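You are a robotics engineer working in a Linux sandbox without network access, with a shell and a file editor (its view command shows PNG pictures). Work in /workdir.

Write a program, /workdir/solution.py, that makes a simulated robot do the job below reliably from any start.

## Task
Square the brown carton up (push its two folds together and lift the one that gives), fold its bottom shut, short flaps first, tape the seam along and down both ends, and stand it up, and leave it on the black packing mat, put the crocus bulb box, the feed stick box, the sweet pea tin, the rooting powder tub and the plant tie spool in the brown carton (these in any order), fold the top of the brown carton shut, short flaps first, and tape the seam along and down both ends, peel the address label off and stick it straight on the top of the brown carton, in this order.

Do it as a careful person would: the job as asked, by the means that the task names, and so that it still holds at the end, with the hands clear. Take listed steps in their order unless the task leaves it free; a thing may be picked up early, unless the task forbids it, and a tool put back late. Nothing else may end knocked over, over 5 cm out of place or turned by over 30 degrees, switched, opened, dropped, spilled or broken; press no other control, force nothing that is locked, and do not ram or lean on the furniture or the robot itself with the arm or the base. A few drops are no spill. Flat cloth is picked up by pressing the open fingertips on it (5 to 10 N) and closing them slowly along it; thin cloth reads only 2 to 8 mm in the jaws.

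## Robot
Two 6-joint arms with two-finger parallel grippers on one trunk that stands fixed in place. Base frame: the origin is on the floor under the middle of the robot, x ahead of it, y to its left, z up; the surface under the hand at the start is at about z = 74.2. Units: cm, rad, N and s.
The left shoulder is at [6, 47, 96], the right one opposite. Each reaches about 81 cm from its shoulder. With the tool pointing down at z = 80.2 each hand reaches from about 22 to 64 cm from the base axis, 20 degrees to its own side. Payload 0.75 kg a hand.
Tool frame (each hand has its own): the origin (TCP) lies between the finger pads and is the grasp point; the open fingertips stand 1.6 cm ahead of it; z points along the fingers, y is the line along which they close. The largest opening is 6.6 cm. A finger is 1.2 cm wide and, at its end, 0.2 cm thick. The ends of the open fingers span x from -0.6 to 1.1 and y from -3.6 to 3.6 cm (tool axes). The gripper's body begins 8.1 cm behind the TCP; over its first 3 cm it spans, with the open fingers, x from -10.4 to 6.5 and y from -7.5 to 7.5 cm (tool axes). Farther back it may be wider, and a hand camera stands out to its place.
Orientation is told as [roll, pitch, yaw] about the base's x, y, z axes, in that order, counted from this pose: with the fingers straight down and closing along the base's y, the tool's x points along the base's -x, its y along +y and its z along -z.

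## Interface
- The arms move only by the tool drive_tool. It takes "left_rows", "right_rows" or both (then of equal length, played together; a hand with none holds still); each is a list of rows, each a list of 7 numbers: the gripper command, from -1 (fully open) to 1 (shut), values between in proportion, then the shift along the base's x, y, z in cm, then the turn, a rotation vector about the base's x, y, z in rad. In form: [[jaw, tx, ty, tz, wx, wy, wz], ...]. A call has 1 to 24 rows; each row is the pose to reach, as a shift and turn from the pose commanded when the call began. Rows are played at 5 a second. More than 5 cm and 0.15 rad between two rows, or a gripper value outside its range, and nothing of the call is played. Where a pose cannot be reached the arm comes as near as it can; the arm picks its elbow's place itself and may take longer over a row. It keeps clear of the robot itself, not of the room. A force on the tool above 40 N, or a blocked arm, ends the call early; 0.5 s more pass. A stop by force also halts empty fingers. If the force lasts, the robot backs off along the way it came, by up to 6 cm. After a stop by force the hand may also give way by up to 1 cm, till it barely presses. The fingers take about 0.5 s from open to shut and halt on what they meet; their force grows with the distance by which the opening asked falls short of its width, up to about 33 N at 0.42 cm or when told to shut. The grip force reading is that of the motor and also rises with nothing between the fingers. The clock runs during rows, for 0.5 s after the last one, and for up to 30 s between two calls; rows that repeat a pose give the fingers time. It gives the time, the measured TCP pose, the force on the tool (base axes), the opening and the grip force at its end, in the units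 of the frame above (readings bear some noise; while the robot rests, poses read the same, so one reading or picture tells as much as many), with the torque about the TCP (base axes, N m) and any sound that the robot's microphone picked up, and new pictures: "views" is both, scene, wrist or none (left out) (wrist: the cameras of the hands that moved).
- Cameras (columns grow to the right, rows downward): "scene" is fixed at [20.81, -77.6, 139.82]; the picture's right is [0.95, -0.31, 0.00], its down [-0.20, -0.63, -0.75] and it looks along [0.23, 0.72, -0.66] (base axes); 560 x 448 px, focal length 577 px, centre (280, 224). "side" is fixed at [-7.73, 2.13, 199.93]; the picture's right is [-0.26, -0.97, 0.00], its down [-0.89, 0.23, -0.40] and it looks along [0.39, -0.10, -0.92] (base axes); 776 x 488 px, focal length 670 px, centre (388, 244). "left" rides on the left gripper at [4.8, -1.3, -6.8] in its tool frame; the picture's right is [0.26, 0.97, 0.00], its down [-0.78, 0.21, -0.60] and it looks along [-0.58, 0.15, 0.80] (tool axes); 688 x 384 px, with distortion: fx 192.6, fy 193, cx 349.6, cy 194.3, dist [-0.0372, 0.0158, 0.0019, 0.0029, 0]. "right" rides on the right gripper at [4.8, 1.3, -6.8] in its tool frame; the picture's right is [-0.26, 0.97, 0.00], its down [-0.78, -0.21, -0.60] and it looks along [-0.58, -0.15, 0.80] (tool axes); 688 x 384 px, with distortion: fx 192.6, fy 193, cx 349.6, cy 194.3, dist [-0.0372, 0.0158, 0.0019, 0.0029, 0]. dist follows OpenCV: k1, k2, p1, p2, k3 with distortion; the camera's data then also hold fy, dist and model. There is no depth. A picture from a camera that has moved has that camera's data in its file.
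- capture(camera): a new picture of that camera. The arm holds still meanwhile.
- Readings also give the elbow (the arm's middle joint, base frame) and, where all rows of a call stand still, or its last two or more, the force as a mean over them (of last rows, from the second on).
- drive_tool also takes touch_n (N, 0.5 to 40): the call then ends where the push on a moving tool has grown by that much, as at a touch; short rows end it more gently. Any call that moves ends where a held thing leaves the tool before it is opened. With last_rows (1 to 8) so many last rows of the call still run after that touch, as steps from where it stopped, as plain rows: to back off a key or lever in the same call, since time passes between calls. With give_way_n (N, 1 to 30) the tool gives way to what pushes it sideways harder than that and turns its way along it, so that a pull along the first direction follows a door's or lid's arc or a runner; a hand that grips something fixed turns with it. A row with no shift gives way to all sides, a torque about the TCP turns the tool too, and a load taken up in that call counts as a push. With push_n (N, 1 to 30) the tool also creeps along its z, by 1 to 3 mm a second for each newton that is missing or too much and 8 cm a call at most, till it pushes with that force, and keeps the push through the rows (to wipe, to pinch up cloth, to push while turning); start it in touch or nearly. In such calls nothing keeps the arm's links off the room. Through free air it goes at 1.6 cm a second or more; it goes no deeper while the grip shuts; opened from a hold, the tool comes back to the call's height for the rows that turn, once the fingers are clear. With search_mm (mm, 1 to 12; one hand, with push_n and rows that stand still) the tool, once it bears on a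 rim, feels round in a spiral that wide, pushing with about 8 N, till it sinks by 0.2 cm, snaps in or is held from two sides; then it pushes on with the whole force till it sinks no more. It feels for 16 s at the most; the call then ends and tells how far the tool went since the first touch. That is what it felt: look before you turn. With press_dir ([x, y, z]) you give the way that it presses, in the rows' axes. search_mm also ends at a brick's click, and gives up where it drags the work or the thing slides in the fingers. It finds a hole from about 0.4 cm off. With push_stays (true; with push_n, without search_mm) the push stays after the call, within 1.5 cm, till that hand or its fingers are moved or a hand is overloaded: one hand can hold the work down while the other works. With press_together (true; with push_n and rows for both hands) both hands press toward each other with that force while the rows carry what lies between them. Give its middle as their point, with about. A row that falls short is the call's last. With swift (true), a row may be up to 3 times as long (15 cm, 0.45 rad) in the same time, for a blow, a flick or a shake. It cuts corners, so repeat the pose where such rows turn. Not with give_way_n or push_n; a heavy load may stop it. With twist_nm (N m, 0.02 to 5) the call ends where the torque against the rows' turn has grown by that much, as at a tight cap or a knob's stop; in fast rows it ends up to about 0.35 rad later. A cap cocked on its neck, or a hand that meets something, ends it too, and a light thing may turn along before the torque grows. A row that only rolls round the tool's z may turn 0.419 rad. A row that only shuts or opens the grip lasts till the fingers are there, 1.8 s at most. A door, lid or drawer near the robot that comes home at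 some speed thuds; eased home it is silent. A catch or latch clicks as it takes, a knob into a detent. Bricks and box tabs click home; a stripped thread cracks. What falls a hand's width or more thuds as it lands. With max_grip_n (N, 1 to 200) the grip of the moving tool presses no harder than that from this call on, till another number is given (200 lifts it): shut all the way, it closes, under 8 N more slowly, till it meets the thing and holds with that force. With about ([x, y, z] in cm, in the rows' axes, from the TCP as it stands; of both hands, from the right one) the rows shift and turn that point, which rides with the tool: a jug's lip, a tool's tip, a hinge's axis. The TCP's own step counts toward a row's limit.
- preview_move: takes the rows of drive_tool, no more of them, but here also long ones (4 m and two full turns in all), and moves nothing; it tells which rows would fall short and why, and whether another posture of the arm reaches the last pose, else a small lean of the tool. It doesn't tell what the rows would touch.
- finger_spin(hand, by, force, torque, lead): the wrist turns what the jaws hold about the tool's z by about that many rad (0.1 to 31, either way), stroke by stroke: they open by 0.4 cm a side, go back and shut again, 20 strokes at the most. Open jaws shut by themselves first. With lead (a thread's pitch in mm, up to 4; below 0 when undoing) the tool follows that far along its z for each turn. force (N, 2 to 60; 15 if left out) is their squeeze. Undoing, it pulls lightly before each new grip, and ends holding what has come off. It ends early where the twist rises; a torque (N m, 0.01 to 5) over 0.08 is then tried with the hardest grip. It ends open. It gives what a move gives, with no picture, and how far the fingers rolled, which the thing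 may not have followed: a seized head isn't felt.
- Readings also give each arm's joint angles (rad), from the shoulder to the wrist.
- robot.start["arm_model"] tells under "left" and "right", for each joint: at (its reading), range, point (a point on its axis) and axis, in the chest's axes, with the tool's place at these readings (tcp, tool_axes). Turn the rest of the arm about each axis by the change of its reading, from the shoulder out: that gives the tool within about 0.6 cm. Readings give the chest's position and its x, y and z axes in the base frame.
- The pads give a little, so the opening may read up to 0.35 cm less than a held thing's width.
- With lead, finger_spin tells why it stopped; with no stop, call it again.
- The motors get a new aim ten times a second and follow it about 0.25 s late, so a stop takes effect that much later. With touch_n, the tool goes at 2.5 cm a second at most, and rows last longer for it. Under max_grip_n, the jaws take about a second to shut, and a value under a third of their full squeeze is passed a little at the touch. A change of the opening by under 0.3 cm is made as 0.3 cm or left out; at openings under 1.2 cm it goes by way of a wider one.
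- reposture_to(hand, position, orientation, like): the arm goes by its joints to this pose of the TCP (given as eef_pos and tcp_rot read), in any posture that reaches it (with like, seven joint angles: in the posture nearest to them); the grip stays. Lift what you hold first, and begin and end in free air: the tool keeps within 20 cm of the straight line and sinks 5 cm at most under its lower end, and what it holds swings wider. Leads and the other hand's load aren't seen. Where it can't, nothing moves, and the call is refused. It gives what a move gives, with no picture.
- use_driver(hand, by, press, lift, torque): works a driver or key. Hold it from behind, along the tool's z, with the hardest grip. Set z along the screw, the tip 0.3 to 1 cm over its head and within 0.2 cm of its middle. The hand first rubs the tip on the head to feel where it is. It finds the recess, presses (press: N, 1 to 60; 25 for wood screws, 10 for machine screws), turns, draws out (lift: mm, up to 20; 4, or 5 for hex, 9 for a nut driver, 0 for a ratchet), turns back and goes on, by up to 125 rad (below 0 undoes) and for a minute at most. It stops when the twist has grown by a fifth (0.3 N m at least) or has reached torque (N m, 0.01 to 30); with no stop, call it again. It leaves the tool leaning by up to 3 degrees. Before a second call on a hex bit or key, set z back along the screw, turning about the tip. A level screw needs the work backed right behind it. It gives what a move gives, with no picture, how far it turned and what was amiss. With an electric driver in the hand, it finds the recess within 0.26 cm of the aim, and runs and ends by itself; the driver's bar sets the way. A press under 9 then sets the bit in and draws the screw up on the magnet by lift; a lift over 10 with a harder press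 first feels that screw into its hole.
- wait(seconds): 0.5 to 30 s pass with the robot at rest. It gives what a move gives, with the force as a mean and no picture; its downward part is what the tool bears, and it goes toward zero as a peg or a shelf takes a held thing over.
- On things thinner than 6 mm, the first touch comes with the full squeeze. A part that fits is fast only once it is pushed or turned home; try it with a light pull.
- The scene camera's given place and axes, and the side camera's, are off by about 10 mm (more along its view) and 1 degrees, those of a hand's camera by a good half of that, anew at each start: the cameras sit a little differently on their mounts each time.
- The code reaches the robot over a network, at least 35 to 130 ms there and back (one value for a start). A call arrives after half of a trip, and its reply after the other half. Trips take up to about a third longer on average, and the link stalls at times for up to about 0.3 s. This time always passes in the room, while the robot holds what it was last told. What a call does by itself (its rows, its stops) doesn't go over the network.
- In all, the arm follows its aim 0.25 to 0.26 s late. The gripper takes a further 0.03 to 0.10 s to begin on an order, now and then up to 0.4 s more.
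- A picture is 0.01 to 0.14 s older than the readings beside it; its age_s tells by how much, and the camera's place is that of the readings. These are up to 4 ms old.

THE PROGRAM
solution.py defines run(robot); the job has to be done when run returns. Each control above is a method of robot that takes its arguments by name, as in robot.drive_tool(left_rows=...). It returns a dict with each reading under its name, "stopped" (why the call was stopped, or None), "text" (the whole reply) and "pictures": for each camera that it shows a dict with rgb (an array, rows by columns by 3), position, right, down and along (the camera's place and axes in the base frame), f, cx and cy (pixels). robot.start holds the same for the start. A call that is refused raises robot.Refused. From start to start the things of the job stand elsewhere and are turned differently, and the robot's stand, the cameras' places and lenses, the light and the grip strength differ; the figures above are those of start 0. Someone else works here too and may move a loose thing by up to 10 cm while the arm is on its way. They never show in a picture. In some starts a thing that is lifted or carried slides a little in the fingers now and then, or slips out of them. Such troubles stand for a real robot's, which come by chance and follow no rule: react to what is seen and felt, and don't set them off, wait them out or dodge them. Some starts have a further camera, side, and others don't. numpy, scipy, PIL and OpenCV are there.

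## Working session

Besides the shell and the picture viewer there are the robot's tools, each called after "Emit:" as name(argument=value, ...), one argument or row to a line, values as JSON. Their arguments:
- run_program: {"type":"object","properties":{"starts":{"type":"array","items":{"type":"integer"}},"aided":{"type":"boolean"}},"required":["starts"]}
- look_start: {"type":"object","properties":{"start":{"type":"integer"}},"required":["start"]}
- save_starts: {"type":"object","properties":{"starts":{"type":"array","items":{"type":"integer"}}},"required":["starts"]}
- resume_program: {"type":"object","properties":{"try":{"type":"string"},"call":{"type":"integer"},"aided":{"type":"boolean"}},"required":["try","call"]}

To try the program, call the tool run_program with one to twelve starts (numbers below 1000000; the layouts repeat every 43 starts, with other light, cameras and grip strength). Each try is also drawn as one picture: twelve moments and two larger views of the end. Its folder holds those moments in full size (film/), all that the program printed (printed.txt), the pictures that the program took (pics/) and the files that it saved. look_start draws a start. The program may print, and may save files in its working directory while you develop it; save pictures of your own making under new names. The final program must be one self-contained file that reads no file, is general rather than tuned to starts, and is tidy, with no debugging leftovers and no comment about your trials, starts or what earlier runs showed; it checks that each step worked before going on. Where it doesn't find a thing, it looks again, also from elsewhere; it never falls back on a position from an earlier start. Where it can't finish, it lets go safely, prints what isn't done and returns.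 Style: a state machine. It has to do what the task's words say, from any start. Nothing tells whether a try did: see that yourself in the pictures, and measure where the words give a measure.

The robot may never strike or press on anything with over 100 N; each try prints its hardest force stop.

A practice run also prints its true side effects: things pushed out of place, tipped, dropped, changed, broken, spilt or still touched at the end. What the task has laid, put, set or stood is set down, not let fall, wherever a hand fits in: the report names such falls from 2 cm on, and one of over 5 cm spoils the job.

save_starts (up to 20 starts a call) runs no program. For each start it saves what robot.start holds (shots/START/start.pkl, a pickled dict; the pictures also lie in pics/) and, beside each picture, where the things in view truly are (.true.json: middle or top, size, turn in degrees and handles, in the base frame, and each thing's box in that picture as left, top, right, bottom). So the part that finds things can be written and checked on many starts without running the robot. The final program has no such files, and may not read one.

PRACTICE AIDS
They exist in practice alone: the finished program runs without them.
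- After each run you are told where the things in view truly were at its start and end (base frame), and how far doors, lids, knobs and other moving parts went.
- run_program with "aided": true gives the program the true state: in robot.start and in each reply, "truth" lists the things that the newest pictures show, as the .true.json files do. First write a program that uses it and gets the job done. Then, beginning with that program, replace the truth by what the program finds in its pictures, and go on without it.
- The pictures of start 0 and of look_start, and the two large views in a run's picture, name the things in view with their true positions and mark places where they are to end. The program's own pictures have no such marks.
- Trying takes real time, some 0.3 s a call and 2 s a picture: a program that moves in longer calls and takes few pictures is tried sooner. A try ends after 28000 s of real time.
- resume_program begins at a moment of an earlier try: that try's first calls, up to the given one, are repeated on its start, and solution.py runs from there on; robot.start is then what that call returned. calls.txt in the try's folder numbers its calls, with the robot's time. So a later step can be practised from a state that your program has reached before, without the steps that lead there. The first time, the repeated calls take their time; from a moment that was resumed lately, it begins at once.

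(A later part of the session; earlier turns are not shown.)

```bash
cd /workdir && wc -l src/*.py && sed -n 1,420p src/70_job.py
```

```text
  168 src/10_geometry.py
  262 src/20_arms.py
  132 src/30_routes.py
  228 src/40_cameras.py
  172 src/50_vision.py
  198 src/60_things.py
  790 src/70_job.py
 1950 total
# ---------------------------------------------------------------------------- the job

SURVEY = [(34, 16, 100, 0, 0, 0), (25, 11, 106, -15, -20, 55), (24, 15, 94, -35, 15, 55), (33, 38, 98, -35, 25, 50),
          (30, 30, 104, 0, -15, 0), (32, 35, 108, 20, -25, -60), (34, 17, 93, 35, 20, -55), (28, 42, 102, 0, 0, -25)]
PITCHES = (0, -10, -20, 10, -30, 20, -40, -50)         # of a hand that takes a thing; below 0 toward its camera
SLANTS = [(0, 0)] + [(skew, roll) for roll in (0, 12, -12) for skew in (20, -20)]    # its skew and roll, to which a narrow box yields
TRIES = 4
HOVER, NEAR, FLOOR_Z = 5.0, 18.0, 75.0
SPLAYED = -40.0                         # how the long top flaps rest while the carton is packed
SLOTS = {'feed stick box': (3.4, 0, 16), 'crocus bulb box': (-3.0, 0, -12), 'sweet pea tin': (3.7, 2.4, 10),
         'rooting powder tub': (-2.8, 4, -5), 'plant tie spool': (3.2, 4.6, 5)}     # across, above the floor, hand's roll
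CLOSING_YAW = -45.0                     # of the seam, for which both hands reach all flaps
ROLLER, GUN_MIDDLE = vec(18.6, 3.36, -0.9), vec(8.6, -0.6, -0.9)       # of the gun in the hand, in tool axes
LABEL_BALLS = np.array([[0, -1, 5, 4], [0, -3, 8, 4]])
GUN_BALLS = np.array([[*ROLLER, 3.2], [15, 1, -.9, 3.5], [8.1, -2.3, -.9, 6.2], [-4.9, 0, -.9, 2.5], [-9, 0, -.9, 2]])


def gun_tool(yaw, tilt):
    """Tool axes that stand the gun on its roller over a seam at that yaw, the handle tilted to lead the way."""
    return frame(azimuth(yaw + 90), azimuth(yaw) * sin(tilt) - Z * cos(tilt))


def label_tool(yaw, dip=22.0):
    """Tool axes with the fingers one above the other, pointing along that yaw and a little down."""
    return leaning(-azimuth(yaw), 90 - dip, azimuth(yaw + 90))


def astride(thing, place, turn, pitch, roll=0.0):
    """A goal for the fingers on both sides of a thing that stands at place (x, y, yaw, z)."""
    x, y, yaw, z = place
    tool = about(Z, yaw + turn) @ about(X, roll) @ about(Y, pitch) @ DOWN
    return Goal(vec(x, y, z + max(0.8, thing.size[2] - 2) + thing.size[1] / 2 * abs(sin(roll))), tool)


def survey_goal(arm, x, y, z, roll, pitch, yaw):
    """A pose of the left hand, or its mirror image for the right one."""
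    s = -SIGN[arm.side]
    return Goal(vec(x, s * (y + 3) - 3, z), about(Z, s * yaw) @ about(X, s * roll) @ about(Y, pitch) @ DOWN, point=ZERO)


def furniture(mat):
    """What stands fixed round a mat that has its middle there."""
    return dict(table=Solid((60, 0, TABLE_Z - 10), (200, 300, 20.2)), stand=STAND, pole=Solid((-8, 0, 120), (10, 10, 90)),
                planter=Solids(Solid(mat + vec(18.5, 48, 25 + up + 25), (width, width, 50), round=True)
                               for up, width in ((0, 19), (5, 21.5), (10, 24))),
                leaflet=Solid(mat + vec(36.5, 19, 10.5), (10, 43, 31), about(Y, 30)))


class Job:
    """The state machine. Each state is a method that returns the name of the next one."""

    def __init__(self, link):
        self.robot = Robot(link)
        self.eyes = Eyes(self.robot)
        self.left, self.right = self.robot.arms
        self.mat, self.gun, self.label, self.carton = packing_mat(), TapeGun(), address_label(), flat_carton()
        self.goods = goods()            # those that are still to be packed
        self.in_hand = None             # (arm, thing, the goal at which it was taken)
        self.attempt = 0

    # ------------------------------------------------------------------------ looking

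    def note(self, thing):
        self.robot.room[thing.name] = thing.solid()

    def viewpoint(self, arm, target, turn=0.0, distance=35.0):
        """A goal from which the hand's camera sees the target from that arm's side."""
        sight = -unit(azimuth(-SIGN[arm.side] * (105 + turn)) + Z)
        return Goal(target - distance * sight, frame(sight, -X) @ about(Y, 15), point=self.eyes.mounts[arm.side][0])

    def look_at(self, target, turn=0.0, arms=None):
        """Take pictures with all cameras, those of the hands from the first viewpoint that is free."""
        robot, goals = self.robot, {}
        for arm, more in product(arms or robot.arms, (0, 25, 50, -25, 70)):
            goal = self.viewpoint(arm, target, turn + more)
            if arm not in goals and robot.clearance(arm, goal) > 1:
                goals[arm] = goal
        check(goals, 'there is no place to look from')
        robot.travel(goals)
        return self.eyes.look(*self.eyes.mounts)

    def search(self, thing, views):
        """Look for a thing all over the bench."""
        x, y = self.mat.pose[:2]
        taken = [self.robot.room[name] for name in ('carton', 'tape gun', 'feeder') if name != thing.name]
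        return thing.find(views, (22, x + 24, y - 42, y + 60), taken)

    def locate(self, thing, arms=None):
        """Look at a thing, again and from elsewhere till it is seen."""
        for turn in (0, 25, -20, 10):
            before = thing.centre
            views = self.look_at(at_height(before, max(82, thing.base + thing.size[2] - 4)), turn, arms)
            if thing.track(views) or thing.track(views, spread=3) or self.search(thing, views):
                self.note(thing)
                if norm(thing.centre - before) < 5:
                    return
        raise Failed('the %s is not to be seen' % thing.name)

    def park(self, *arms):
        self.robot.travel({arm: survey_goal(arm, *SURVEY[-1]) for arm in arms})

    # ------------------------------------------------------------------------ states

    def survey(self):
        """Look round, work out the true geometry of arms and cameras, and find all things."""
        robot, views = self.robot, []
        robot.room = dict(bench=Solid((60, 0, TABLE_Z), (200, 300, 20)), hanging=Solid((60, 36, 124), (30, 46, 52)),
                          back=Solid((80, 0, 85), (46, 90, 40)), pole=Solid((-8, 0, 120), (10, 10, 90)))
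        for arm in robot.arms:
            robot.reposture(arm, arm.p + Z, DOWN, 1)
        for pose in SURVEY:
            robot.travel({arm: survey_goal(arm, *pose) for arm in robot.arms})
            views += self.eyes.look(*SIGN)
        views += self.eyes.look(*(name for name in self.eyes.mounts if name not in SIGN))
        if min(map(self.eyes.calibrate(views).get, SIGN)) < 200:
            raise Failed('the cameras do not agree')
        views = views[:4] + views[8:10] + views[12:14] + views[16:]
        if not (self.carton.find(views, (22, 62, -45, 20))
                and self.mat.track(views, (*self.carton.pose[:2], 0), 5, rounds=20)):
            raise Failed('the carton is not to be seen on its mat')
        x, y = self.mat.pose[:2]
        if not (self.gun.find(views, (22, 72, y - 42, y - 10)) and self.label.find(views, (x + 12, x + 34, y - 26, y - 4))):
            raise Failed('the tape gun or the label is not to be seen')
        robot.room = furniture(vec(x, y, TABLE_Z))
        robot.room['feeder'] = Solid(self.label.centre + self.label.axes @ vec(1.9, 0, 0), (15.6, 13, 8), self.label.axes)
        self.note(self.carton)
        self.note(self.gun)
        for thing in self.goods:
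            if not self.search(thing, views):
                raise Failed('the %s is not to be seen' % thing.name)
            self.note(thing)
        self.spot = vec(max(37.5, x - 3.5), np.clip(-10, y - 8, y + 8), 0)
        self.stage = vec(max(27.5, x - 11.5), self.spot[1] + 23, TABLE_Z)
        return 'make_room'

    def at_fold(self, arm, pose, height=0.0, out=0.0, lean=14.0, along=0.0):
        """A goal for the edges of the left fingertips, or the right hand's outer pad, at a fold of the flat carton."""
        side = azimuth(pose[2] - 90 * SIGN[arm.side])
        place = vec(*pose[:2], MAT_Z + height) + (18.55 + out) * side
        if arm is self.left:
            return Goal(place, leaning(side, lean, -side), 5.3, TIP + 0.6 * X)
        return Goal(place + along * azimuth(pose[2]), leaning(side, 14, -azimuth(pose[2])), FULL_WIDTH, TIP - 3.3 * Y)

    def square_up(self):
        """Slide the flat carton to the middle of the mat, push its folds together and lift the right one."""
        robot, left, right = self.robot, self.left, self.right
        self.locate(self.carton)
        start, (x, y, _) = self.carton.pose, self.mat.pose

        def room(pose, outs, *posture):
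            return min(sum(min(robot.clearance(arm, self.at_fold(arm, pose, -0.5, out, *posture), ['table', 'carton']), 0.5)
                           for arm in robot.arms) for out in outs)

        lean, along = max(product(range(-1, 30, 3), (0, -2.4, 2.4)),
                          key=lambda posture: room(start, (0, 1.2), *posture) - abs(posture[0] - 8) / 100)
        end = max((vec(max(39, x - 2.5) + dx, y + dy, 0) for dx in (0, 2, -2) for dy in (0, -1, 1, -2, 2)),
                  key=lambda pose: room(pose, (0, 2), 14, along))
        robot.travel({arm: self.at_fold(arm, start, 3.5, 0.9, lean, along) for arm in robot.arms}, gap=1.2)
        for height in (1.4, 0.7):
            robot.move_both(lambda arm: [self.at_fold(arm, start, height, 0.9, lean, along)[:2]], step=1.2)
        robot.feel(robot.arms, -Z, 2.4)
        heights = {left: left.at[2] - MAT_Z - 0.1, right: right.at[2] - MAT_Z + (0.65, 0.45, 0.8)[self.attempt % 3]}

        def squeeze(arm, share, force, lift=0.0):
            pose = start + (end - start) * share
            place, tool = self.at_fold(arm, pose, heights[arm], 0, lean + (14 - lean) * share, along)[:2]
            inward = azimuth(pose[2] + 90 * SIGN[arm.side]) - SIGN[arm.side] * lift / 37 * Z
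            return place + (vec(0, lift ** 2 / 74, lift) if arm is right else -0.04 * lift * Z), tool, force * inward

        robot.move(right, (at_height(right.wanted, MAT_Z + heights[right] + 0.5),), (at_height(right.wanted, MAT_Z + heights[right]),))
        robot.move_both(lambda arm: [squeeze(arm, 0, 0), squeeze(arm, 0, 4)], touching=True, step=0.4)
        dbg('touch %.2f' % norm(left.at - right.at))
        robot.move_both(lambda arm: [squeeze(arm, share, 4) for share in np.linspace(0, 1, 10)] + [squeeze(arm, 1, 8)],
                        touching=True)
        flat = norm(left.at - right.at)
        dbg('flat %.2f h %.2f' % (flat, right.at[2] - MAT_Z - heights[right] + 0.65))
        check(flat > 36.7, 'a finger slipped over a fold')
        for force in range(8, 27, 2):
            robot.move_both(lambda arm: [squeeze(arm, 1, force, 5.3)], touching=True, step=0.6)
            given = flat - norm(left.at - right.at)
            if given > 0.4:
                break
        dbg('f%d %.2f' % (force, given))
        if given < 0.4:
            robot.move_both(lambda arm: [squeeze(arm, 1, 10), squeeze(arm, 1, 0)], touching=True, step=1)
        check(0.4 < given < 2, 'the fold did not give')
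        self.bend_over()
        return 'stand_on_top'

    def bend_over(self):
        """Lead the lifted fold on and well past upright, so that the tube springs back to square."""
        robot, left, right = self.robot, self.left, self.right
        first = at_height(left.at, left.wanted[2] + 0.35)
        pinned, x = first - Y * np.clip(first[1] + 9, 0, 9), right.wanted[0]

        def pin(angle):
            share = (cos(22) - cos(angle)) / (cos(22) - cos(70))
            return first + (pinned - first + 0.25 * Z) * share, leaning(Y, 14 + 11 * share, -Y)

        def corner(angle, down=0.0):
            return vec(x, pin(min(angle, 70))[0][1] - 22 - 15 * cos(angle), MAT_Z + 0.35 + 15 * sin(angle) - down)

        robot.move_both(lambda arm: [(*pin(angle), -force * Y) if arm is left else (corner(angle), None, force * Y)
                                     for angle, force in zip(range(25, 71, 3), [6, 4, 3] + [1.5] * 13)], touching=True)
        dbg('70')
        robot.play({left: left.line(*[(pinned + (0.25 + share * 0.4) * Z, leaning(Y, 25 + 13 * share, -Y)) for share in np.linspace(0, 1, 8)]),
                    right: right.line(*[(corner(70 + 22 * share, 0.3 * share), leaning(-Y, 14 - 8 * share, -X), ZERO)
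                                        for share in np.linspace(0, 1, 9)[1:]], (corner(92, 1.3),), step=2)})
        dbg('92')
        robot.move(left, (pinned + 2 * Y + 3 * Z, None, ZERO), (pinned + 12 * (Y + Z),))
        robot.move(right, *[(corner(*step),) for step in ((100, 1.3), (110, 1.1), (120, 0.9), (132, 0.8))], step=1, touching=True)
        dbg('132')
        robot.wait(6)
        robot.move(right, *[(corner(*step),) for step in ((120, 0.2), (110, 0), (100, -0.3))],
                   (corner(90, -3) - Y,), (corner(90, -8) - 12 * Y,), step=2)
        self.carton = Tube()
        self.carton.pose = vec(*(pinned - 11.2 * Y)[:2], 0, 90)
        self.note(self.carton)
        self.locate(self.carton)
        check(abs(self.carton.pose[3] - 90) < 15, 'the carton does not stay square')

    def stand_on_top(self):
        """Take the tube by a bottom flap and stand it on its top flaps."""
        robot, right, tube = self.robot, self.right, self.carton
        along, across = tube.axes.T[:2]
        grip, tool = tube.back_wall - 5.4 * along, frame(along, -across)
        robot.travel({self.left: survey_goal(self.left, *SURVEY[-1]),
                      right: Goal(grip - 10.5 * along + 2.2 * Z, tool, 6, ZERO)})
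        robot.move(right, (grip - 4 * along + 2 * Z,), (grip - 2 * along,), (grip,), step=2)
        robot.settle(right)
        robot.set_opening(right, 0, rows=2)
        dbg('gripped')
        self.carton = carton = Carton(UPTURNED_RIM, (*self.spot[:2], CLOSING_YAW, 90 - tube.pose[3], 0, 0, 0, 0))
        end = carton.at(-7.7 * sin(carton.pose[3]), -7.7, 0.35)
        robot.move(right, (grip + 7 * Z,), (at_height(grip, 102) + 2 * Y, about(across, 35) @ tool),
                   (at_height(end, 102), frame(-Z, -carton.e)), (end + 2 * Z,), step=2.5)
        robot.move(right, (end + 0.7 * Z,), step=1)
        robot.move(right, (end - 0.1 * Z,), step=0.5, touching=True)
        dbg('down')
        robot.set_opening(right, 3.3, rows=2)
        robot.shift(right, 11 * Z)
        self.note(carton)
        return 'fold_short_flaps'

    def fold_short_flaps(self):
        carton = self.carton
        self.locate(carton)
        for which in (0, 1):
            if carton.flaps[which] < 90:
                self.fold_short_flap(which)
                carton.flaps[which] = 45
                self.locate(carton)
                check(carton.flaps_seen[which] > 40, 'a short flap still stands')
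                carton.flaps[which] = 90
        return 'seal'

    def fold_short_flap(self, which):
        """Press on the flap's edge with the sloping back of a finger, then pinch it against its wall."""
        robot, right, carton = self.robot, self.right, self.carton
        way, angle = (1, -1)[which], carton.flaps[which]
        out, hinge = way * azimuth(carton.pose[2] - carton.pose[3]), carton.at(11.15 * way)
        upright = frame(-Z, np.cross(out, Z) * way)

        def tool(lean):
            return about(np.cross(out, Z), lean) @ upright

        def on_edge(angle, force=0.0, up=0.0):
            edge = hinge + FLAP * (Z * cos(angle) - out * sin(angle))
            return edge + 2.5 * (out * cos(24) - Z * sin(24)) + up * Z, tool(42), -force * (Z + 0.2 * out)

        robot.travel({right: Goal(*on_edge(angle - 5, 0, 3)[:2], FULL_WIDTH, TIP - 3.5 * Y * np.sign(upright[:, 1] @ out))})
        robot.move(right, on_edge(angle, 0, 1))
        robot.move(right, on_edge(angle), on_edge(angle + 2, 3.5),
                   *[on_edge(step, np.interp(step, (20, 40), (7, 4.2))) for step in np.arange(angle + 12, 62, 8)],
                   *[(hinge - 5.4 * out + up * Z, tool(lean), -4.9 * Z) for up, lean in ((1.5, 29), (0.7, 10), (0.1, 0))],
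                   (hinge - 4.2 * out - 3 * Z, about(np.cross(Z, upright[:, 0]), 10) @ upright), step=1, touching=True)
        robot.set_opening(right, 1.7)
        dbg('pinched')
        robot.wait(5)
        robot.set_opening(right, 5.5)
        robot.shift(right, 12 * Z)

    def seal(self):
        """Fold the long flaps down, hold them, and tape the seam."""
        if self.attempt:
            self.carton.flaps[2:] = 20
            self.locate(self.carton)
            self.carton.flaps[2:] = np.clip(self.carton.flaps_seen[2:] - 15, SPLAYED, 20)
        self.fold_long_flaps()
        self.locate(self.carton, [self.right])
        self.take_gun()
        self.tape_seam()
        self.put_gun_back()
        return 'turn_over' if self.carton.rim == UPTURNED_RIM else 'slide_over'

    def fold_long_flaps(self):
        """Push the flaps down in turn, the other hand steadying the carton; then the left one holds both."""
        robot, left, right, carton = self.robot, self.left, self.right, self.carton
        e, n = carton.e, carton.n
        tools = {left: leaning(0.64 * n - 0.77 * e, 50, -0.77 * n - 0.64 * e) @ about(Z, -20), right: leaning(-n, 24, -n)}
        first = {left: carton.flaps[2], right: carton.flaps[3]}

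        def on_flap(arm, angle, force=0.0, up=0.0, back=0.0, lever=5.8):
            out, late = -SIGN[arm.side] * n, np.clip((angle - 40) / 45, 0, 1)
            face = out * cos(angle) + Z * sin(angle)
            place = (carton.at(late * (1.2 if arm is right else -2.2), 0, 0.35 + up) + (7.7 + back) * out
                     + (lever - 1.3 * late) * (Z * cos(angle) - out * sin(angle)) + 0.5 * face)
            return place, tools[arm], -force * (out * cos(angle - 20 + 20 * late) + Z * sin(angle - 20 + 20 * late))

        def pushing(arm):
            return [(angle, np.interp(angle, (first[arm], first[arm] + 15, 60, 90), (2, 6, 7, 12)))
                    for angle in np.linspace(first[arm], 90, 16)]

        def steadying(force=0.0, back=0.0):
            return on_flap(left, first[left], 0, 0, back, 2)[:2] + (-force * n,)

        robot.travel({arm: Goal(*on_flap(arm, first[arm] - 10, 0, 3, 3)[:2], opening)
                      for arm, opening in ((right, FULL_WIDTH), (left, 0))})
        robot.move_both(lambda arm: [steadying(0, 2) if arm is left else on_flap(right, first[right], 0, 0, 2)])
        robot.move_both(lambda arm: [steadying(force * np.interp(angle, (30, 85), (0.7, 0.15))) if arm is left else
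                                     on_flap(right, angle, force) for angle, force in [(first[right], 0)] + pushing(right)],
                        touching=True)
        dbg('right down')
        carton.pose[:2] += n[:2] * np.clip((left.at - left.wanted) @ n, -2.5, 2.5)
        robot.move(left, steadying(0, 1), on_flap(left, first[left], 0, 0, 1),
                   *[on_flap(left, *step) for step in pushing(left)], touching=True)
        dbg('down')
        robot.play({right: right.line((right.wanted + 2.5 * e,), step=1.5),
                    left: left.line(*[on_flap(left, *step) for step in ((88, 8), (86, 4), (80, 0), (70, 0, 0.5),
                                                                        (60, 0, 1, 1), (50, 0, 2, 2))])}, free=[left])
        robot.move(left, (carton.at(-5, 2, 7), leaning(-e, 48, -Z)), opening=FULL_WIDTH)
        robot.move(left, (carton.at(-5, 1, 3), None, -2 * Z), (carton.at(-5, 0, 0.55), None, -16 * Z), step=1, touching=True)
        robot.move(right, (None, None, ZERO), (right.wanted + 5 * Z - 3 * n,))
        dbg('held')
        carton.flaps[:] = 90
        self.note(carton)

    def turn_over(self):
        """Take the carton by two opposite corners, roll it over in the air and stand it on its taped bottom."""
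        robot, carton = self.robot, self.carton
        self.locate(carton)
        start, end = carton.at(0, 0, -6.7), at_height(self.spot, MAT_Z + 7)
        top = vec(min(start[0], end[0], 38) - 1, (start[1] + end[1]) / 2, 94.5)
        over = about(carton.e - carton.n, 180) @ carton.axes
        landed = about(Z, CLOSING_YAW - carton.pose[2]) @ over

        def at_corner(arm, middle, axes, pitch, force=10.0, out=0.0):
            e, n, up = axes.T
            corner, inward = SIGN[arm.side] * (HALF_LENGTH * e - HALF_WIDTH * n), SIGN[arm.side] * unit(n - e)
            return (middle + corner + inward * (3.3 - out - 0.6 * abs(sin(pitch))),
                    frame(inward * cos(pitch) - up * sin(pitch), up), -force * unit(corner))

        def hold(steps, **options):
            robot.move_both(lambda arm: [at_corner(arm, *step) for step in steps], touching=True, step=9, **options)

        robot.travel({arm: Goal(*at_corner(arm, start, carton.axes, 30, 0, 6)[:2]) for arm in robot.arms})
        robot.settle(*robot.arms)
        hold([(start, carton.axes, 30, 0, out) for out in (4, 2, 1.2, 0.6, 0.2)]
             + [(start, carton.axes, 30, force) for force in (2, 5, 8, 10, 10)])
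        span = norm(self.left.at - self.right.at)
        dbg('held %.2f' % span)
        hold([(start + (top - start) * [t * t, t * t, t], carton.axes, 30 - 20 * t) for t in np.linspace(0, 1, 9)]
             + [(top, about(carton.e - carton.n, angle) @ carton.axes, 10 * cos(angle)) for angle in range(5, 181, 5)])
        dbg('rolled %.2f' % norm(self.left.at - self.right.at))
        hold([(end + (top - end) * [t * t, t * t, t], between((end, landed), (top, over), t)[1], 28 * t - 38)
              for t in np.linspace(1, 0.04, 13)] + [(end - down * Z, landed, -38) for down in (0, 0.4, 0.8, 0.8)])
        dbg('landed %.2f' % norm(self.left.at - self.right.at))
        hold([(end + up * Z, landed, -38, force, out)
              for force, out, up in ((5, 0, -0.4), (0, 0, 0), (0, 1, 0), (0, 3, 0), (0, 5, 1), (0, 7, 4), (0, 8, 8), (0, 8, 12))])
        self.carton = Carton(UPRIGHT_RIM, (*end[:2], CLOSING_YAW + 90, 0, 0, 0, 0, 0))
        self.note(self.carton)
        return 'open_top'

    def open_top(self):
        """Bend the long top flaps outward, to make way for the hand."""
        robot, carton = self.robot, self.carton
        self.locate(carton)

        def in_flap(arm, angle, force=0.0, up=0.0):
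            out = -SIGN[arm.side] * carton.n
            face = out * cos(angle) - Z * sin(angle)
            return (carton.at(0, 0, up) + 7.5 * out + 5.5 * (out * sin(angle) + Z * cos(angle)) - 0.6 * face,
                    leaning(out, 40, out), force * face)

        robot.travel({arm: Goal(*in_flap(arm, -25, 0, 6)[:2], 0) for arm in robot.arms})
        robot.settle(*robot.arms)
        robot.move_both(lambda arm: [in_flap(arm, -25), in_flap(arm, -10, 1)]
                        + [in_flap(arm, angle, 2) for angle in np.linspace(0, 75, 9)], touching=True, step=1.5)
        dbg('splayed')
        robot.wait(2)
        robot.move_both(lambda arm: [in_flap(arm, 55, 0, 1), in_flap(arm, 20, 0, 3), in_flap(arm, 20, 0, 9)], step=2)
        carton.flaps[2:] = SPLAYED
        self.note(carton)
        self.locate(carton)
        check(carton.flaps_seen[2:].mean() < -15, 'the long top flaps are still in the way')
        return 'swing_round'

    def swing_round(self):
        """Take the carton by an end wall and turn it on the mat to where it is packed and shut."""
        robot, right, carton = self.robot, self.right, self.carton
        start, end = carton.pose[:3], vec(*self.spot[:2], CLOSING_YAW + 180)

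        def on_wall(share, up):
            x, y, yaw = start + (end - start) * share
            return vec(x, y, carton.rim + up) - 11.2 * azimuth(yaw), leaning(-azimuth(yaw + 90), 12, azimuth(yaw + 90))

        robot.travel({self.left: survey_goal(self.left, *SURVEY[-1]), right: Goal(*on_wall(0, 10), 5)})
        robot.move(right, on_wall(0, -0.3))
        robot.settle(right)
        robot.set_opening(right, 0, rows=2)
        dbg('wall')
        check(0.1 < right.width < 0.8, 'the end wall is not in the hand')
        robot.move(right, *[on_wall(share, -0.2) for share in np.linspace(0, 1, 13)], step=2, touching=True)
        robot.set_opening(right, 4.3)
        robot.shift(right, 11 * Z)
        carton.pose = vec(*end[:2], CLOSING_YAW, *carton.pose[[3, 5, 4, 7, 6]])
        self.note(carton)
        self.locate(carton)
        return 'pack'
```

```bash
cd /workdir && sed -n 420,900p src/70_job.py
```

```text
    # ------------------------------------------------------------------------ the goods

    def grips(self, arm, thing, place, need, pitches=PITCHES, slants=SLANTS[:1], skip=()):
        """The ways (turn, pitch, roll) for a hand to come down astride a thing there with room to spare, handiest first."""
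        ahead = heading(place[:2] - arm.true.shoulder[:2])
        turns = sorted(range(0, 360, 180 if thing.period else 30), key=lambda turn: abs(wrap(place[2] + turn - ahead)))
        for (skew, roll), pitch, turn in product(slants if thing.period and thing.size[1] < 5.3 else SLANTS[:1], pitches, turns):
            tip, tool = astride(thing, place, turn + skew, pitch, roll)[:2]
            if all(self.robot.clearance(arm, Goal(tip + up * Z, tool), (thing.name, *skip)) > need for up in (0.6, HOVER)):
                yield turn + skew, pitch, roll

    def plan(self, arm, thing, places):
        """A grip on the thing, and the first of the places where it can be set down with that grip; or None."""
        for need in (0.9, 0.2):
            tried = set()
            for grip in self.grips(arm, thing, thing.place, need, slants=SLANTS):
                for place in () if grip[1] in tried else places:
                    for release in self.grips(arm, thing, place, need, grip[1:2]):
                        return grip, place, release
                tried.add(grip[1])

    def pick_up(self, arm, thing, grip):
        """Look at the thing from just above, take it and lift it."""
        robot, before = self.robot, thing.pose
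        tip, tool = astride(thing, thing.place, *grip)[:2]
        robot.travel({arm: Goal(tip + HOVER * Z, tool)})
        if not thing.track(self.eyes.look(arm.side)) or norm((thing.pose - before) * [1, 1, 0.1]) > 2.5:
            self.look_for(thing)
            raise Failed('the %s is not where it was' % thing.name)
        tip, tool = astride(thing, thing.place, *grip)[:2]
        robot.move(arm, (tip + 3 * Z, tool))
        robot.settle(arm)
        robot.move(arm, (tip,), step=1, touching=True)
        good_dbg('astride %s' % (grip,), arm, thing)
        robot.set_opening(arm, 0, rows=2)
        self.in_hand = arm, thing, (tip, tool)
        self.check_grip()
        del robot.room[thing.name]
        ends = np.outer([-1, 0, 1], np.cross(tool[:, 1], Z)) * (thing.size[0] - thing.size[1]) / 2
        arm.carried = np.c_[(thing.centre + ends - tip) @ tool + TIP, np.full(3, thing.size[1] / 2 + 0.2)]
        robot.move(arm, (tip + HOVER * Z,), step=2)
        good_dbg('lifted', arm, thing)

    def check_grip(self):
        arm, thing, _ = self.in_hand
        check(-0.8 < arm.width - thing.size[1] < 0.6, 'the %s is not in the hand' % thing.name)

    def set_down(self, tip, tool, up=HOVER, width=None):
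        """Carry the thing in the hand to above its place, lower it, let go and draw back."""
        robot, (arm, thing, _) = self.robot, self.in_hand
        robot.travel({arm: Goal(tip + up * Z, tool, 0)}, speed=0.8)
        if width is None:
            self.check_grip()
        robot.move(arm, (tip + 2.5 * Z,), step=2.5)
        robot.settle(arm)
        robot.move(arm, (tip + 0.1 * Z,), step=0.8, touching=True)
        good_dbg('set', arm, thing)
        if width is None:
            self.check_grip()
            check(arm.at[2] - tip[2] < 2, 'the %s does not go down to its place' % thing.name)
        robot.set_opening(arm, min(FULL_WIDTH, arm.width + 1.2), rows=2)
        self.in_hand = None
        arm.empty_hand()
        robot.move(arm, (tip + 3 * Z - 1.5 * tool[:, 1] * tool[2, 1],), step=1.5, touching=True)
        robot.move(arm, (tip + up * Z,), opening=FULL_WIDTH)
        good_dbg('left', arm, thing)

    def bring(self, arm, thing, places):
        """Move a thing to the first of the places that will do. False if the arm has no way to."""
        plan = self.plan(arm, thing, places)
        if plan:
            grip, place, release = plan
            self.park(self.robot.other(arm))
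            self.pick_up(arm, thing, grip)
            self.set_down(*astride(thing, place, *release)[:2])
            thing.pose, thing.base = place[:3], place[3]
            self.note(thing)
        return bool(plan)

    def look_for(self, thing):
        """Look all over the bench for one of the goods."""
        robot, views, thing.base = self.robot, [], TABLE_Z
        for pose in (SURVEY[k] for k in (7, 4, 0, 5, 3, 1)):
            goals = {arm: survey_goal(arm, *pose) for arm in robot.arms}
            robot.travel({arm: goal for arm, goal in goals.items() if robot.clearance(arm, goal) > 2})
            views += self.eyes.look(*(SIGN if views else self.eyes.mounts))
            if len(views) > 5 and self.search(thing, views):
                return self.note(thing)
        raise Failed('the %s is not to be seen' % thing.name)

    def keep_out(self):
        """Where no goods may stand: round the carton's spot, and where goods pass from hand to hand."""
        return [Solid(at_height(self.spot, TABLE_Z), (33, 33, 20), round=True),
                Solid(self.stage, (13, 13, 20), round=True)]

    def is_in_the_way(self, thing):
        robot, zones = self.robot, self.keep_out()[:1 if thing is self.goods[0] else 2]
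        if any(thing.solid().distance(at_height(zone.centre, thing.centre[2])) < zone.half[0] for zone in zones):
            return True
        others = [name for name in robot.room if name != thing.name]
        if self.carton.flat and max(robot.clearance(self.left, self.at_fold(self.left, self.carton.pose, 0, 0.9, lean), others)
                                    for lean in (2, 14)) < -0.2:
            return True
        robot.room['open carton'] = Carton(UPRIGHT_RIM, (*self.spot[:2], CLOSING_YAW, 0, 0, 0, SPLAYED, SPLAYED)).solid()
        hemmed_in = not any(self.grips(self.left, thing, thing.place, 0.3, slants=SLANTS[:3], skip=[other.name for other in self.goods]))
        del robot.room['open carton']
        return hemmed_in

    def free_places(self, thing, shunned):
        """Places to the left of the mat that are clear of everything and far from the shunned things, the nearest first."""
        x, y = self.mat.pose[:2]
        solids = Solids(self.keep_out() + [other.solid() for other in self.goods if other is not thing]
                        + [Solid(other.centre, (2 * NEAR - 10, 2 * NEAR - 10, 20), round=True) for other in shunned])
        places = [vec(px, py, heading(vec(px, py) - self.left.true.shoulder[:2]), TABLE_Z)
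                  for px in np.arange(x - 9, x + 19, 3) for py in np.arange(max(y + 31, 12), 50, 3)]
        places = [place for place in places if solids.distance(at_height(place, TABLE_Z + 1)) > thing.size[0] / 2 + 3.5]
        return sorted(places, key=lambda place: norm(place[:2] - thing.pose[:2]))

    def move_aside(self, thing, shunned=()):
        """Bring a thing to a free place; the right hand passes it on by way of the flat carton."""
        x, y = self.carton.pose[:2]
        return (self.bring(self.left, thing, self.free_places(thing, shunned))
                or self.carton.flat and thing.base == TABLE_Z
                and self.bring(self.right, thing, [vec(x - 3, min(y + 12, 0), yaw, MAT_Z + 1.1) for yaw in (90, 60)]))

    def clear_round(self, thing):
        """Move aside one of the goods that hem a thing in."""
        gaps = {other: norm(other.centre - thing.centre) for other in self.goods if other is not thing}
        check(any(self.move_aside(other, [thing]) for other in sorted(gaps, key=gaps.get) if gaps[other] < NEAR),
              'no hand gets at the %s' % thing.name)

    def make_room(self):
        """Move aside the goods that will be in the way, or that no hand will get at once the carton stands."""
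        in_the_way = sorted(filter(self.is_in_the_way, self.goods), key=lambda thing: (-thing.base, -thing.pose[1]))
        if not in_the_way:
            return 'square_up' if self.carton.flat else 'pack'
        if not any(map(self.move_aside, in_the_way)):
            self.clear_round(in_the_way[0])
        return 'make_room'

    def pack(self):
        """Put the next of the goods into the carton: the left hand brings it near, the right one puts it in."""
        robot, right, carton, thing = self.robot, self.right, self.carton, self.goods[0]
        pitches = (-15, -10, -20, -5, -25)
        grip = next(self.grips(right, thing, thing.place, 0.3, pitches), None)
        if grip is None:
            places = [vec(*(self.stage[:2] + way), yaw, TABLE_Z) for way in product((0, 2), (0, 2, -2, 4)) for yaw in (65, 50, 80)]
            places = [place for place in places if any(self.grips(right, thing, place, 0.9, pitches))]
            if not self.bring(self.left, thing, places):
                self.clear_round(thing)
            return 'pack'
        self.locate(carton)
        self.park(self.left)
        self.pick_up(right, thing, grip)
        across, up, roll = SLOTS[thing.name]
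        slot = vec(*carton.at(0, across)[:2], carton.pose[2], FLOOR_Z + up)
        self.set_down(*astride(thing, slot, 0, grip[1], roll)[:2], up=20 - up)
        self.goods.pop(0)
        return 'pack' if self.goods else 'fold_short_flaps'

    # ------------------------------------------------------------------------ taping

    def rolling_up(self, shares):
        """Stops for the roller's lower end while the gun, which is too heavy to lift flat, rolls upright on it."""
        lying, upright = frame(-Z, self.gun.axes[:, 0]), gun_tool(CLOSING_YAW, 10)
        tools = [between((ZERO, lying), (ZERO, upright), share)[1] for share in shares]
        aside = np.clip(35 + self.gun.pose[1] - self.carton.pose[1], 0, 6) * np.clip(4 * shares - 0.5, 0, 1)
        return [(at_height(self.gun.pose, TABLE_Z + 0.1 + 1.2 * norm(tool[:2, 2])) - way * Y, tool)
                for tool, way in zip(tools, aside)]

    def at_handle(self, up=0.0, ahead=0.0):
        axes = self.gun.axes
        return at_height(self.gun.pose, 76 + up) + axes @ vec(ahead - 18.6, 3.36, 0), axes @ about(X, 10.5) @ frame(-Z, X)

    def bend_right_wrist(self, bend):
        """Swing the wrist over to its other bend, at a place with free air all round."""
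        place, tools = vec(36, -48, 95), {1: DOWN, -1: about(X, 20) @ frame(-Z, X)}
        if self.right.bend != bend:
            self.robot.travel({self.right: Goal(place, tools[-bend], self.right.opening, ZERO)})
            self.robot.reposture(self.right, place, tools[bend], bend)

    def take_gun(self):
        robot, right = self.robot, self.right
        self.bend_right_wrist(-1)
        robot.travel({right: Goal(*self.at_handle(17, 4), FULL_WIDTH, ZERO)})
        check(self.gun.track(self.eyes.look('right')), 'the tape gun is not to be seen')
        robot.move(right, self.at_handle(6), opening=4.3)
        robot.move(right, self.at_handle(), step=1.2)
        robot.settle(right)
        robot.set_opening(right, 0, rows=2)
        dbg('gun')
        self.in_hand = right, self.gun, None
        check(1.6 < right.width < 3.3, 'the tape gun is not in the hand')
        del robot.room[self.gun.name]
        right.point, right.load = ROLLER + 2.9 * Z, (0.002, GUN_MIDDLE)
        robot.move(right, *self.rolling_up(np.linspace(0.12, 1, 17)), touching=True)
        right.load, right.carried = (0.005, GUN_MIDDLE), GUN_BALLS
        robot.shift(right, 4.7 * Z)
        dbg('up')
        check(abs(right.width - 2.1) < 0.3, 'the tape gun sits askew in the hand')

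    def put_gun_back(self):
        robot, right = self.robot, self.right
        stops = self.rolling_up(np.linspace(1, 0.125, 15))
        robot.travel({right: Goal(stops[0][0] + 6.7 * Z, stops[0][1], 0, ROLLER + 2.9 * Z)})
        robot.move(right, (stops[0][0] + 1.2 * Z,), step=1.5)
        right.load = (0.002, GUN_MIDDLE)
        robot.move(right, *stops, touching=True)
        right.empty_hand()
        right.point = ZERO
        robot.move(right, self.at_handle(), step=1, touching=True)
        robot.set_opening(right, 4.3, rows=2)
        self.in_hand = None
        self.note(self.gun)
        robot.move(right, self.at_handle(7))
        self.bend_right_wrist(1)

    def tape_seam(self):
        """Roll the tape up one end wall, along the seam and down the other wall, where the blade cuts it."""
        robot, left, right, carton = self.robot, self.left, self.right, self.carton

        def roller(s, up, tilt, along=0.0, down=0.0):
            return carton.at(s, 0, up), gun_tool(carton.pose[2], tilt), along * carton.e - down * Z

        def roll(*steps, touching=True):
            robot.move(right, *[roller(*step) for step in steps], step=1, touching=touching)
            gun_dbg(carton)

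        robot.travel({right: Goal(*roller(15, -5.3, -10)[:2], 0, ROLLER)})
        robot.settle(right)
        gun_dbg(carton)
        roll((12.7, -5.3, -10), (12.6, -5.3, -10, -4))
        roll((12.6, 0.5, -10, -4))
        roll((11.8, 1.8, -10, -3, -1), (9.5, 1.8, -10, -1, 2), (8.5, 1.8, -10, 0, 8), (2.5, 1.8, -5, 0, 8))
        robot.move(left, (None, None, ZERO), (left.wanted + 3 * Z - carton.e,))
        side, hold = azimuth(carton.pose[2] + 125), carton.at(1, 4, 0.55)
        robot.travel({left: Goal(hold + 10 * (side + Z), leaning(side, 58, -Z), 0)})
        roll((-3.5, 1.8, 10, 0, 8), (-9.5, 1.8, 45, 0, 8))
        robot.move(left, (hold + 1.5 * Z,))
        robot.move(left, (hold, None, -16 * Z), touching=True)
        roll((-11.6, 1.7, 54, 0, 5), (-13.1, 1, 57, 0, 2), (-13.5, -0.3, 59), (-13.1, -1, 59))
        roll((-12.5, -1.3, 59, 4), (-12.5, -4.6, 59, 4))
        for up, tilt in ((-5, 54), (-5.4, 49), (-5.8, 44), (-6.2, 39)):
            roll((-12.5, up, tilt, 4))
        roll((-15.5, -6.4, 35), (-18, -6.4, 29), (-18, 5, 23), touching=False)
        robot.move(left, (None, None, ZERO), (hold + 6 * (Z + carton.n),))

    # ------------------------------------------------------------------------ the label

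    def slide_over(self):
        """Take the carton between both hands and slide it to the left of the mat, out of the way to the label."""
        robot, carton = self.robot, self.carton
        self.locate(carton)
        start, end = carton.pose[:3], vec(*self.mat.pose[:2], 0) + vec(-1, 11, 15)

        def on_wall(arm, share, force=0.0, out=0.0, up=0.0):
            x, y, yaw = start + (end - start) * [share ** 2, share ** 2, share * (2 - share)]
            along, side = azimuth(yaw), azimuth(yaw - 90 * SIGN[arm.side])
            return (vec(x, y, carton.rim - 2.5 + up) + (8.4 + out) * side - 4 * along,
                    leaning(unit(side - along), 34 - 16 * share, side) if arm is self.left else leaning(side, 26, side), -force * side)

        robot.travel({arm: Goal(*on_wall(arm, 0, 0, 3, 4)[:2], 0 if arm is self.left else FULL_WIDTH) for arm in robot.arms})
        steps = ([(0, 0, 2.5, 1), (0, 0, 0.7), (0, 2)] + [(share, 10) for share in np.linspace(0, 1, 14)]
                 + [(1, 2), (1, 0, 1), (1, 0, 3, 1), (1, 0, 5, 6)])
        robot.move_both(lambda arm: [on_wall(arm, *step) for step in steps], touching=True, step=9)
        carton.pose[:3] = end
        self.note(carton)
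        self.locate(carton)
        check(norm((carton.pose[:3] - end) * [0.8, 1, 0.2]) < 3.5, 'the carton did not slide along')
        return 'put_label_on'

    def put_label_on(self):
        """Peel the label off by its free end, lay it along the seam, pin it with the left hand and let go."""
        robot, left, right, carton, label = self.robot, self.left, self.right, self.carton, self.label
        self.locate(label, [right])
        self.bend_right_wrist(-1)
        ahead = label.axes[:, 0]
        pinch = at_height(label.centre - 3.6 * ahead, label.base + label.size[2] - 0.15)
        tool = max((label_tool(label.pose[2], dip) for dip in (22, 28, 34)),
                   key=lambda tool: min(0.8, robot.clearance(right, Goal(pinch - 2 * ahead, tool, 3), ['feeder', 'label'])))
        robot.travel({right: Goal(pinch - 5 * ahead + Z, tool, 3), left: self.on_label(3, 8, 8, 0)})
        robot.move(right, (pinch - 2.5 * ahead,), step=1.5)
        robot.settle(right)
        robot.move(right, (pinch,), step=0.7, touching=True)
        robot.set_opening(right, 0, rows=2)
        good_dbg('pinched', right, label, 'right')
        robot.move(right, *[(pinch - back * ahead + up * Z,) for back, up in ((6, 6), (10, 9), (10, 14))], step=0.8)
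        good_dbg('peeled', right, label, 'right', 'scene')
        right.carried = LABEL_BALLS
        robot.travel({right: Goal(carton.at(-1.5, 0, 12), label_tool(carton.pose[2]), 0)}, speed=0.5)
        robot.move(right, (carton.at(-1.5, 0, 8.4),), step=1.5)
        robot.settle(right)
        good_dbg('over', right, label, 'right', 'left')
        robot.move(right, *[(carton.at(s, 0, up),) for s, up in ((-1.5, 5.4), (-2.6, 3.4), (-3.4, 1.6))], step=0.7)
        good_dbg('laid', right, label, 'left')
        robot.move(left, self.on_label(3, 0, 2.5)[:2])
        robot.move(left, (carton.at(3, 0, 0.5),), (None, None, -8 * Z), step=1, touching=True)
        robot.set_opening(right, 1.3, rows=2)
        right.empty_hand()
        robot.move(right, (carton.at(-8.4, 0, 1.6),), step=0.6, touching=True)
        robot.move(right, (carton.at(-12, 0, 8),))
        good_dbg('out', right, label, 'left')
        robot.move(left, (None, None, ZERO), (carton.at(3, 0, 3),))
        self.bend_right_wrist(1)
        label.pose, label.base = carton.pose[:3].copy(), carton.rim + 0.4 - label.size[2]
        return 'press_label'

    def on_label(self, s, n, up, opening=3.2):
        carton = self.carton
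        return Goal(carton.at(s, n, up), leaning(carton.n, 42, -carton.n), opening)

    def press_label(self):
        """Dab the label down all over with the left fingertips."""
        robot, left, carton, label = self.robot, self.left, self.carton, self.label
        self.locate(label)
        robot.travel({left: self.on_label(3, 0, 4)})
        for along, across in product((3.2, -3.2), (0, 2.7, -2.7)):
            place = at_height(label.centre, carton.rim + 0.5) + label.axes @ vec(along, across, 0)
            robot.move(left, (place + 2 * Z,), (place,), (None, None, -8 * Z), (None, None, ZERO), (place + 2.5 * Z,), step=1.5)
            good_dbg('dab', left, label)
        self.locate(label)
        check(abs(wrap(label.pose[2] - carton.pose[2], 180)) < 8, 'the label is not straight')
        self.park(*robot.arms)
        return 'done'

    # ------------------------------------------------------------------------ troubles

    def draw_back(self, arm):
        """Bring a hand out of touch, the way it came and up."""
        if not self.in_hand or self.in_hand[0] is not arm:
            self.robot.set_opening(arm, max(arm.width, 4))
        for way in (2 * Z - arm.tool[:, 2], Z, -arm.tool[:, 2]):
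            try:
                return self.robot.shift(arm, unit(way) * np.clip(97 - arm.wanted[2], 0.1, 12), step=1.5)
            except Failed:
                continue

    def free_hands(self):
        """Draw the hands back, and put what one of them holds back where it was."""
        for arm in self.robot.arms:
            self.draw_back(arm)
        if self.in_hand:
            arm, thing, taken = self.in_hand
            if thing is self.gun and arm.width > 1:
                self.put_gun_back()
            elif arm.width > 1:
                self.set_down(*taken, width=arm.width)
            self.in_hand = None
            arm.empty_hand()
            self.note(thing)
        self.bend_right_wrist(1)

    def step(self, state):
        """Run a state and give the next one. After a trouble, free the hands and try again."""
        for self.attempt in range(TRIES):
            try:
                return getattr(self, state)()
            except Failed as trouble:
                print('%s: %s' % (state, trouble))
                self.free_hands()
        raise Failed('it did not work in %d tries' % TRIES)


def run(robot):
    job, state = Job(robot), 'survey'
    try:
        while state != 'done':
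            state = job.step(state)
    except (Failed, robot.Refused) as trouble:
        print('Not done: %s and all after it (%s).' % (state.replace('_', ' '), trouble))
```

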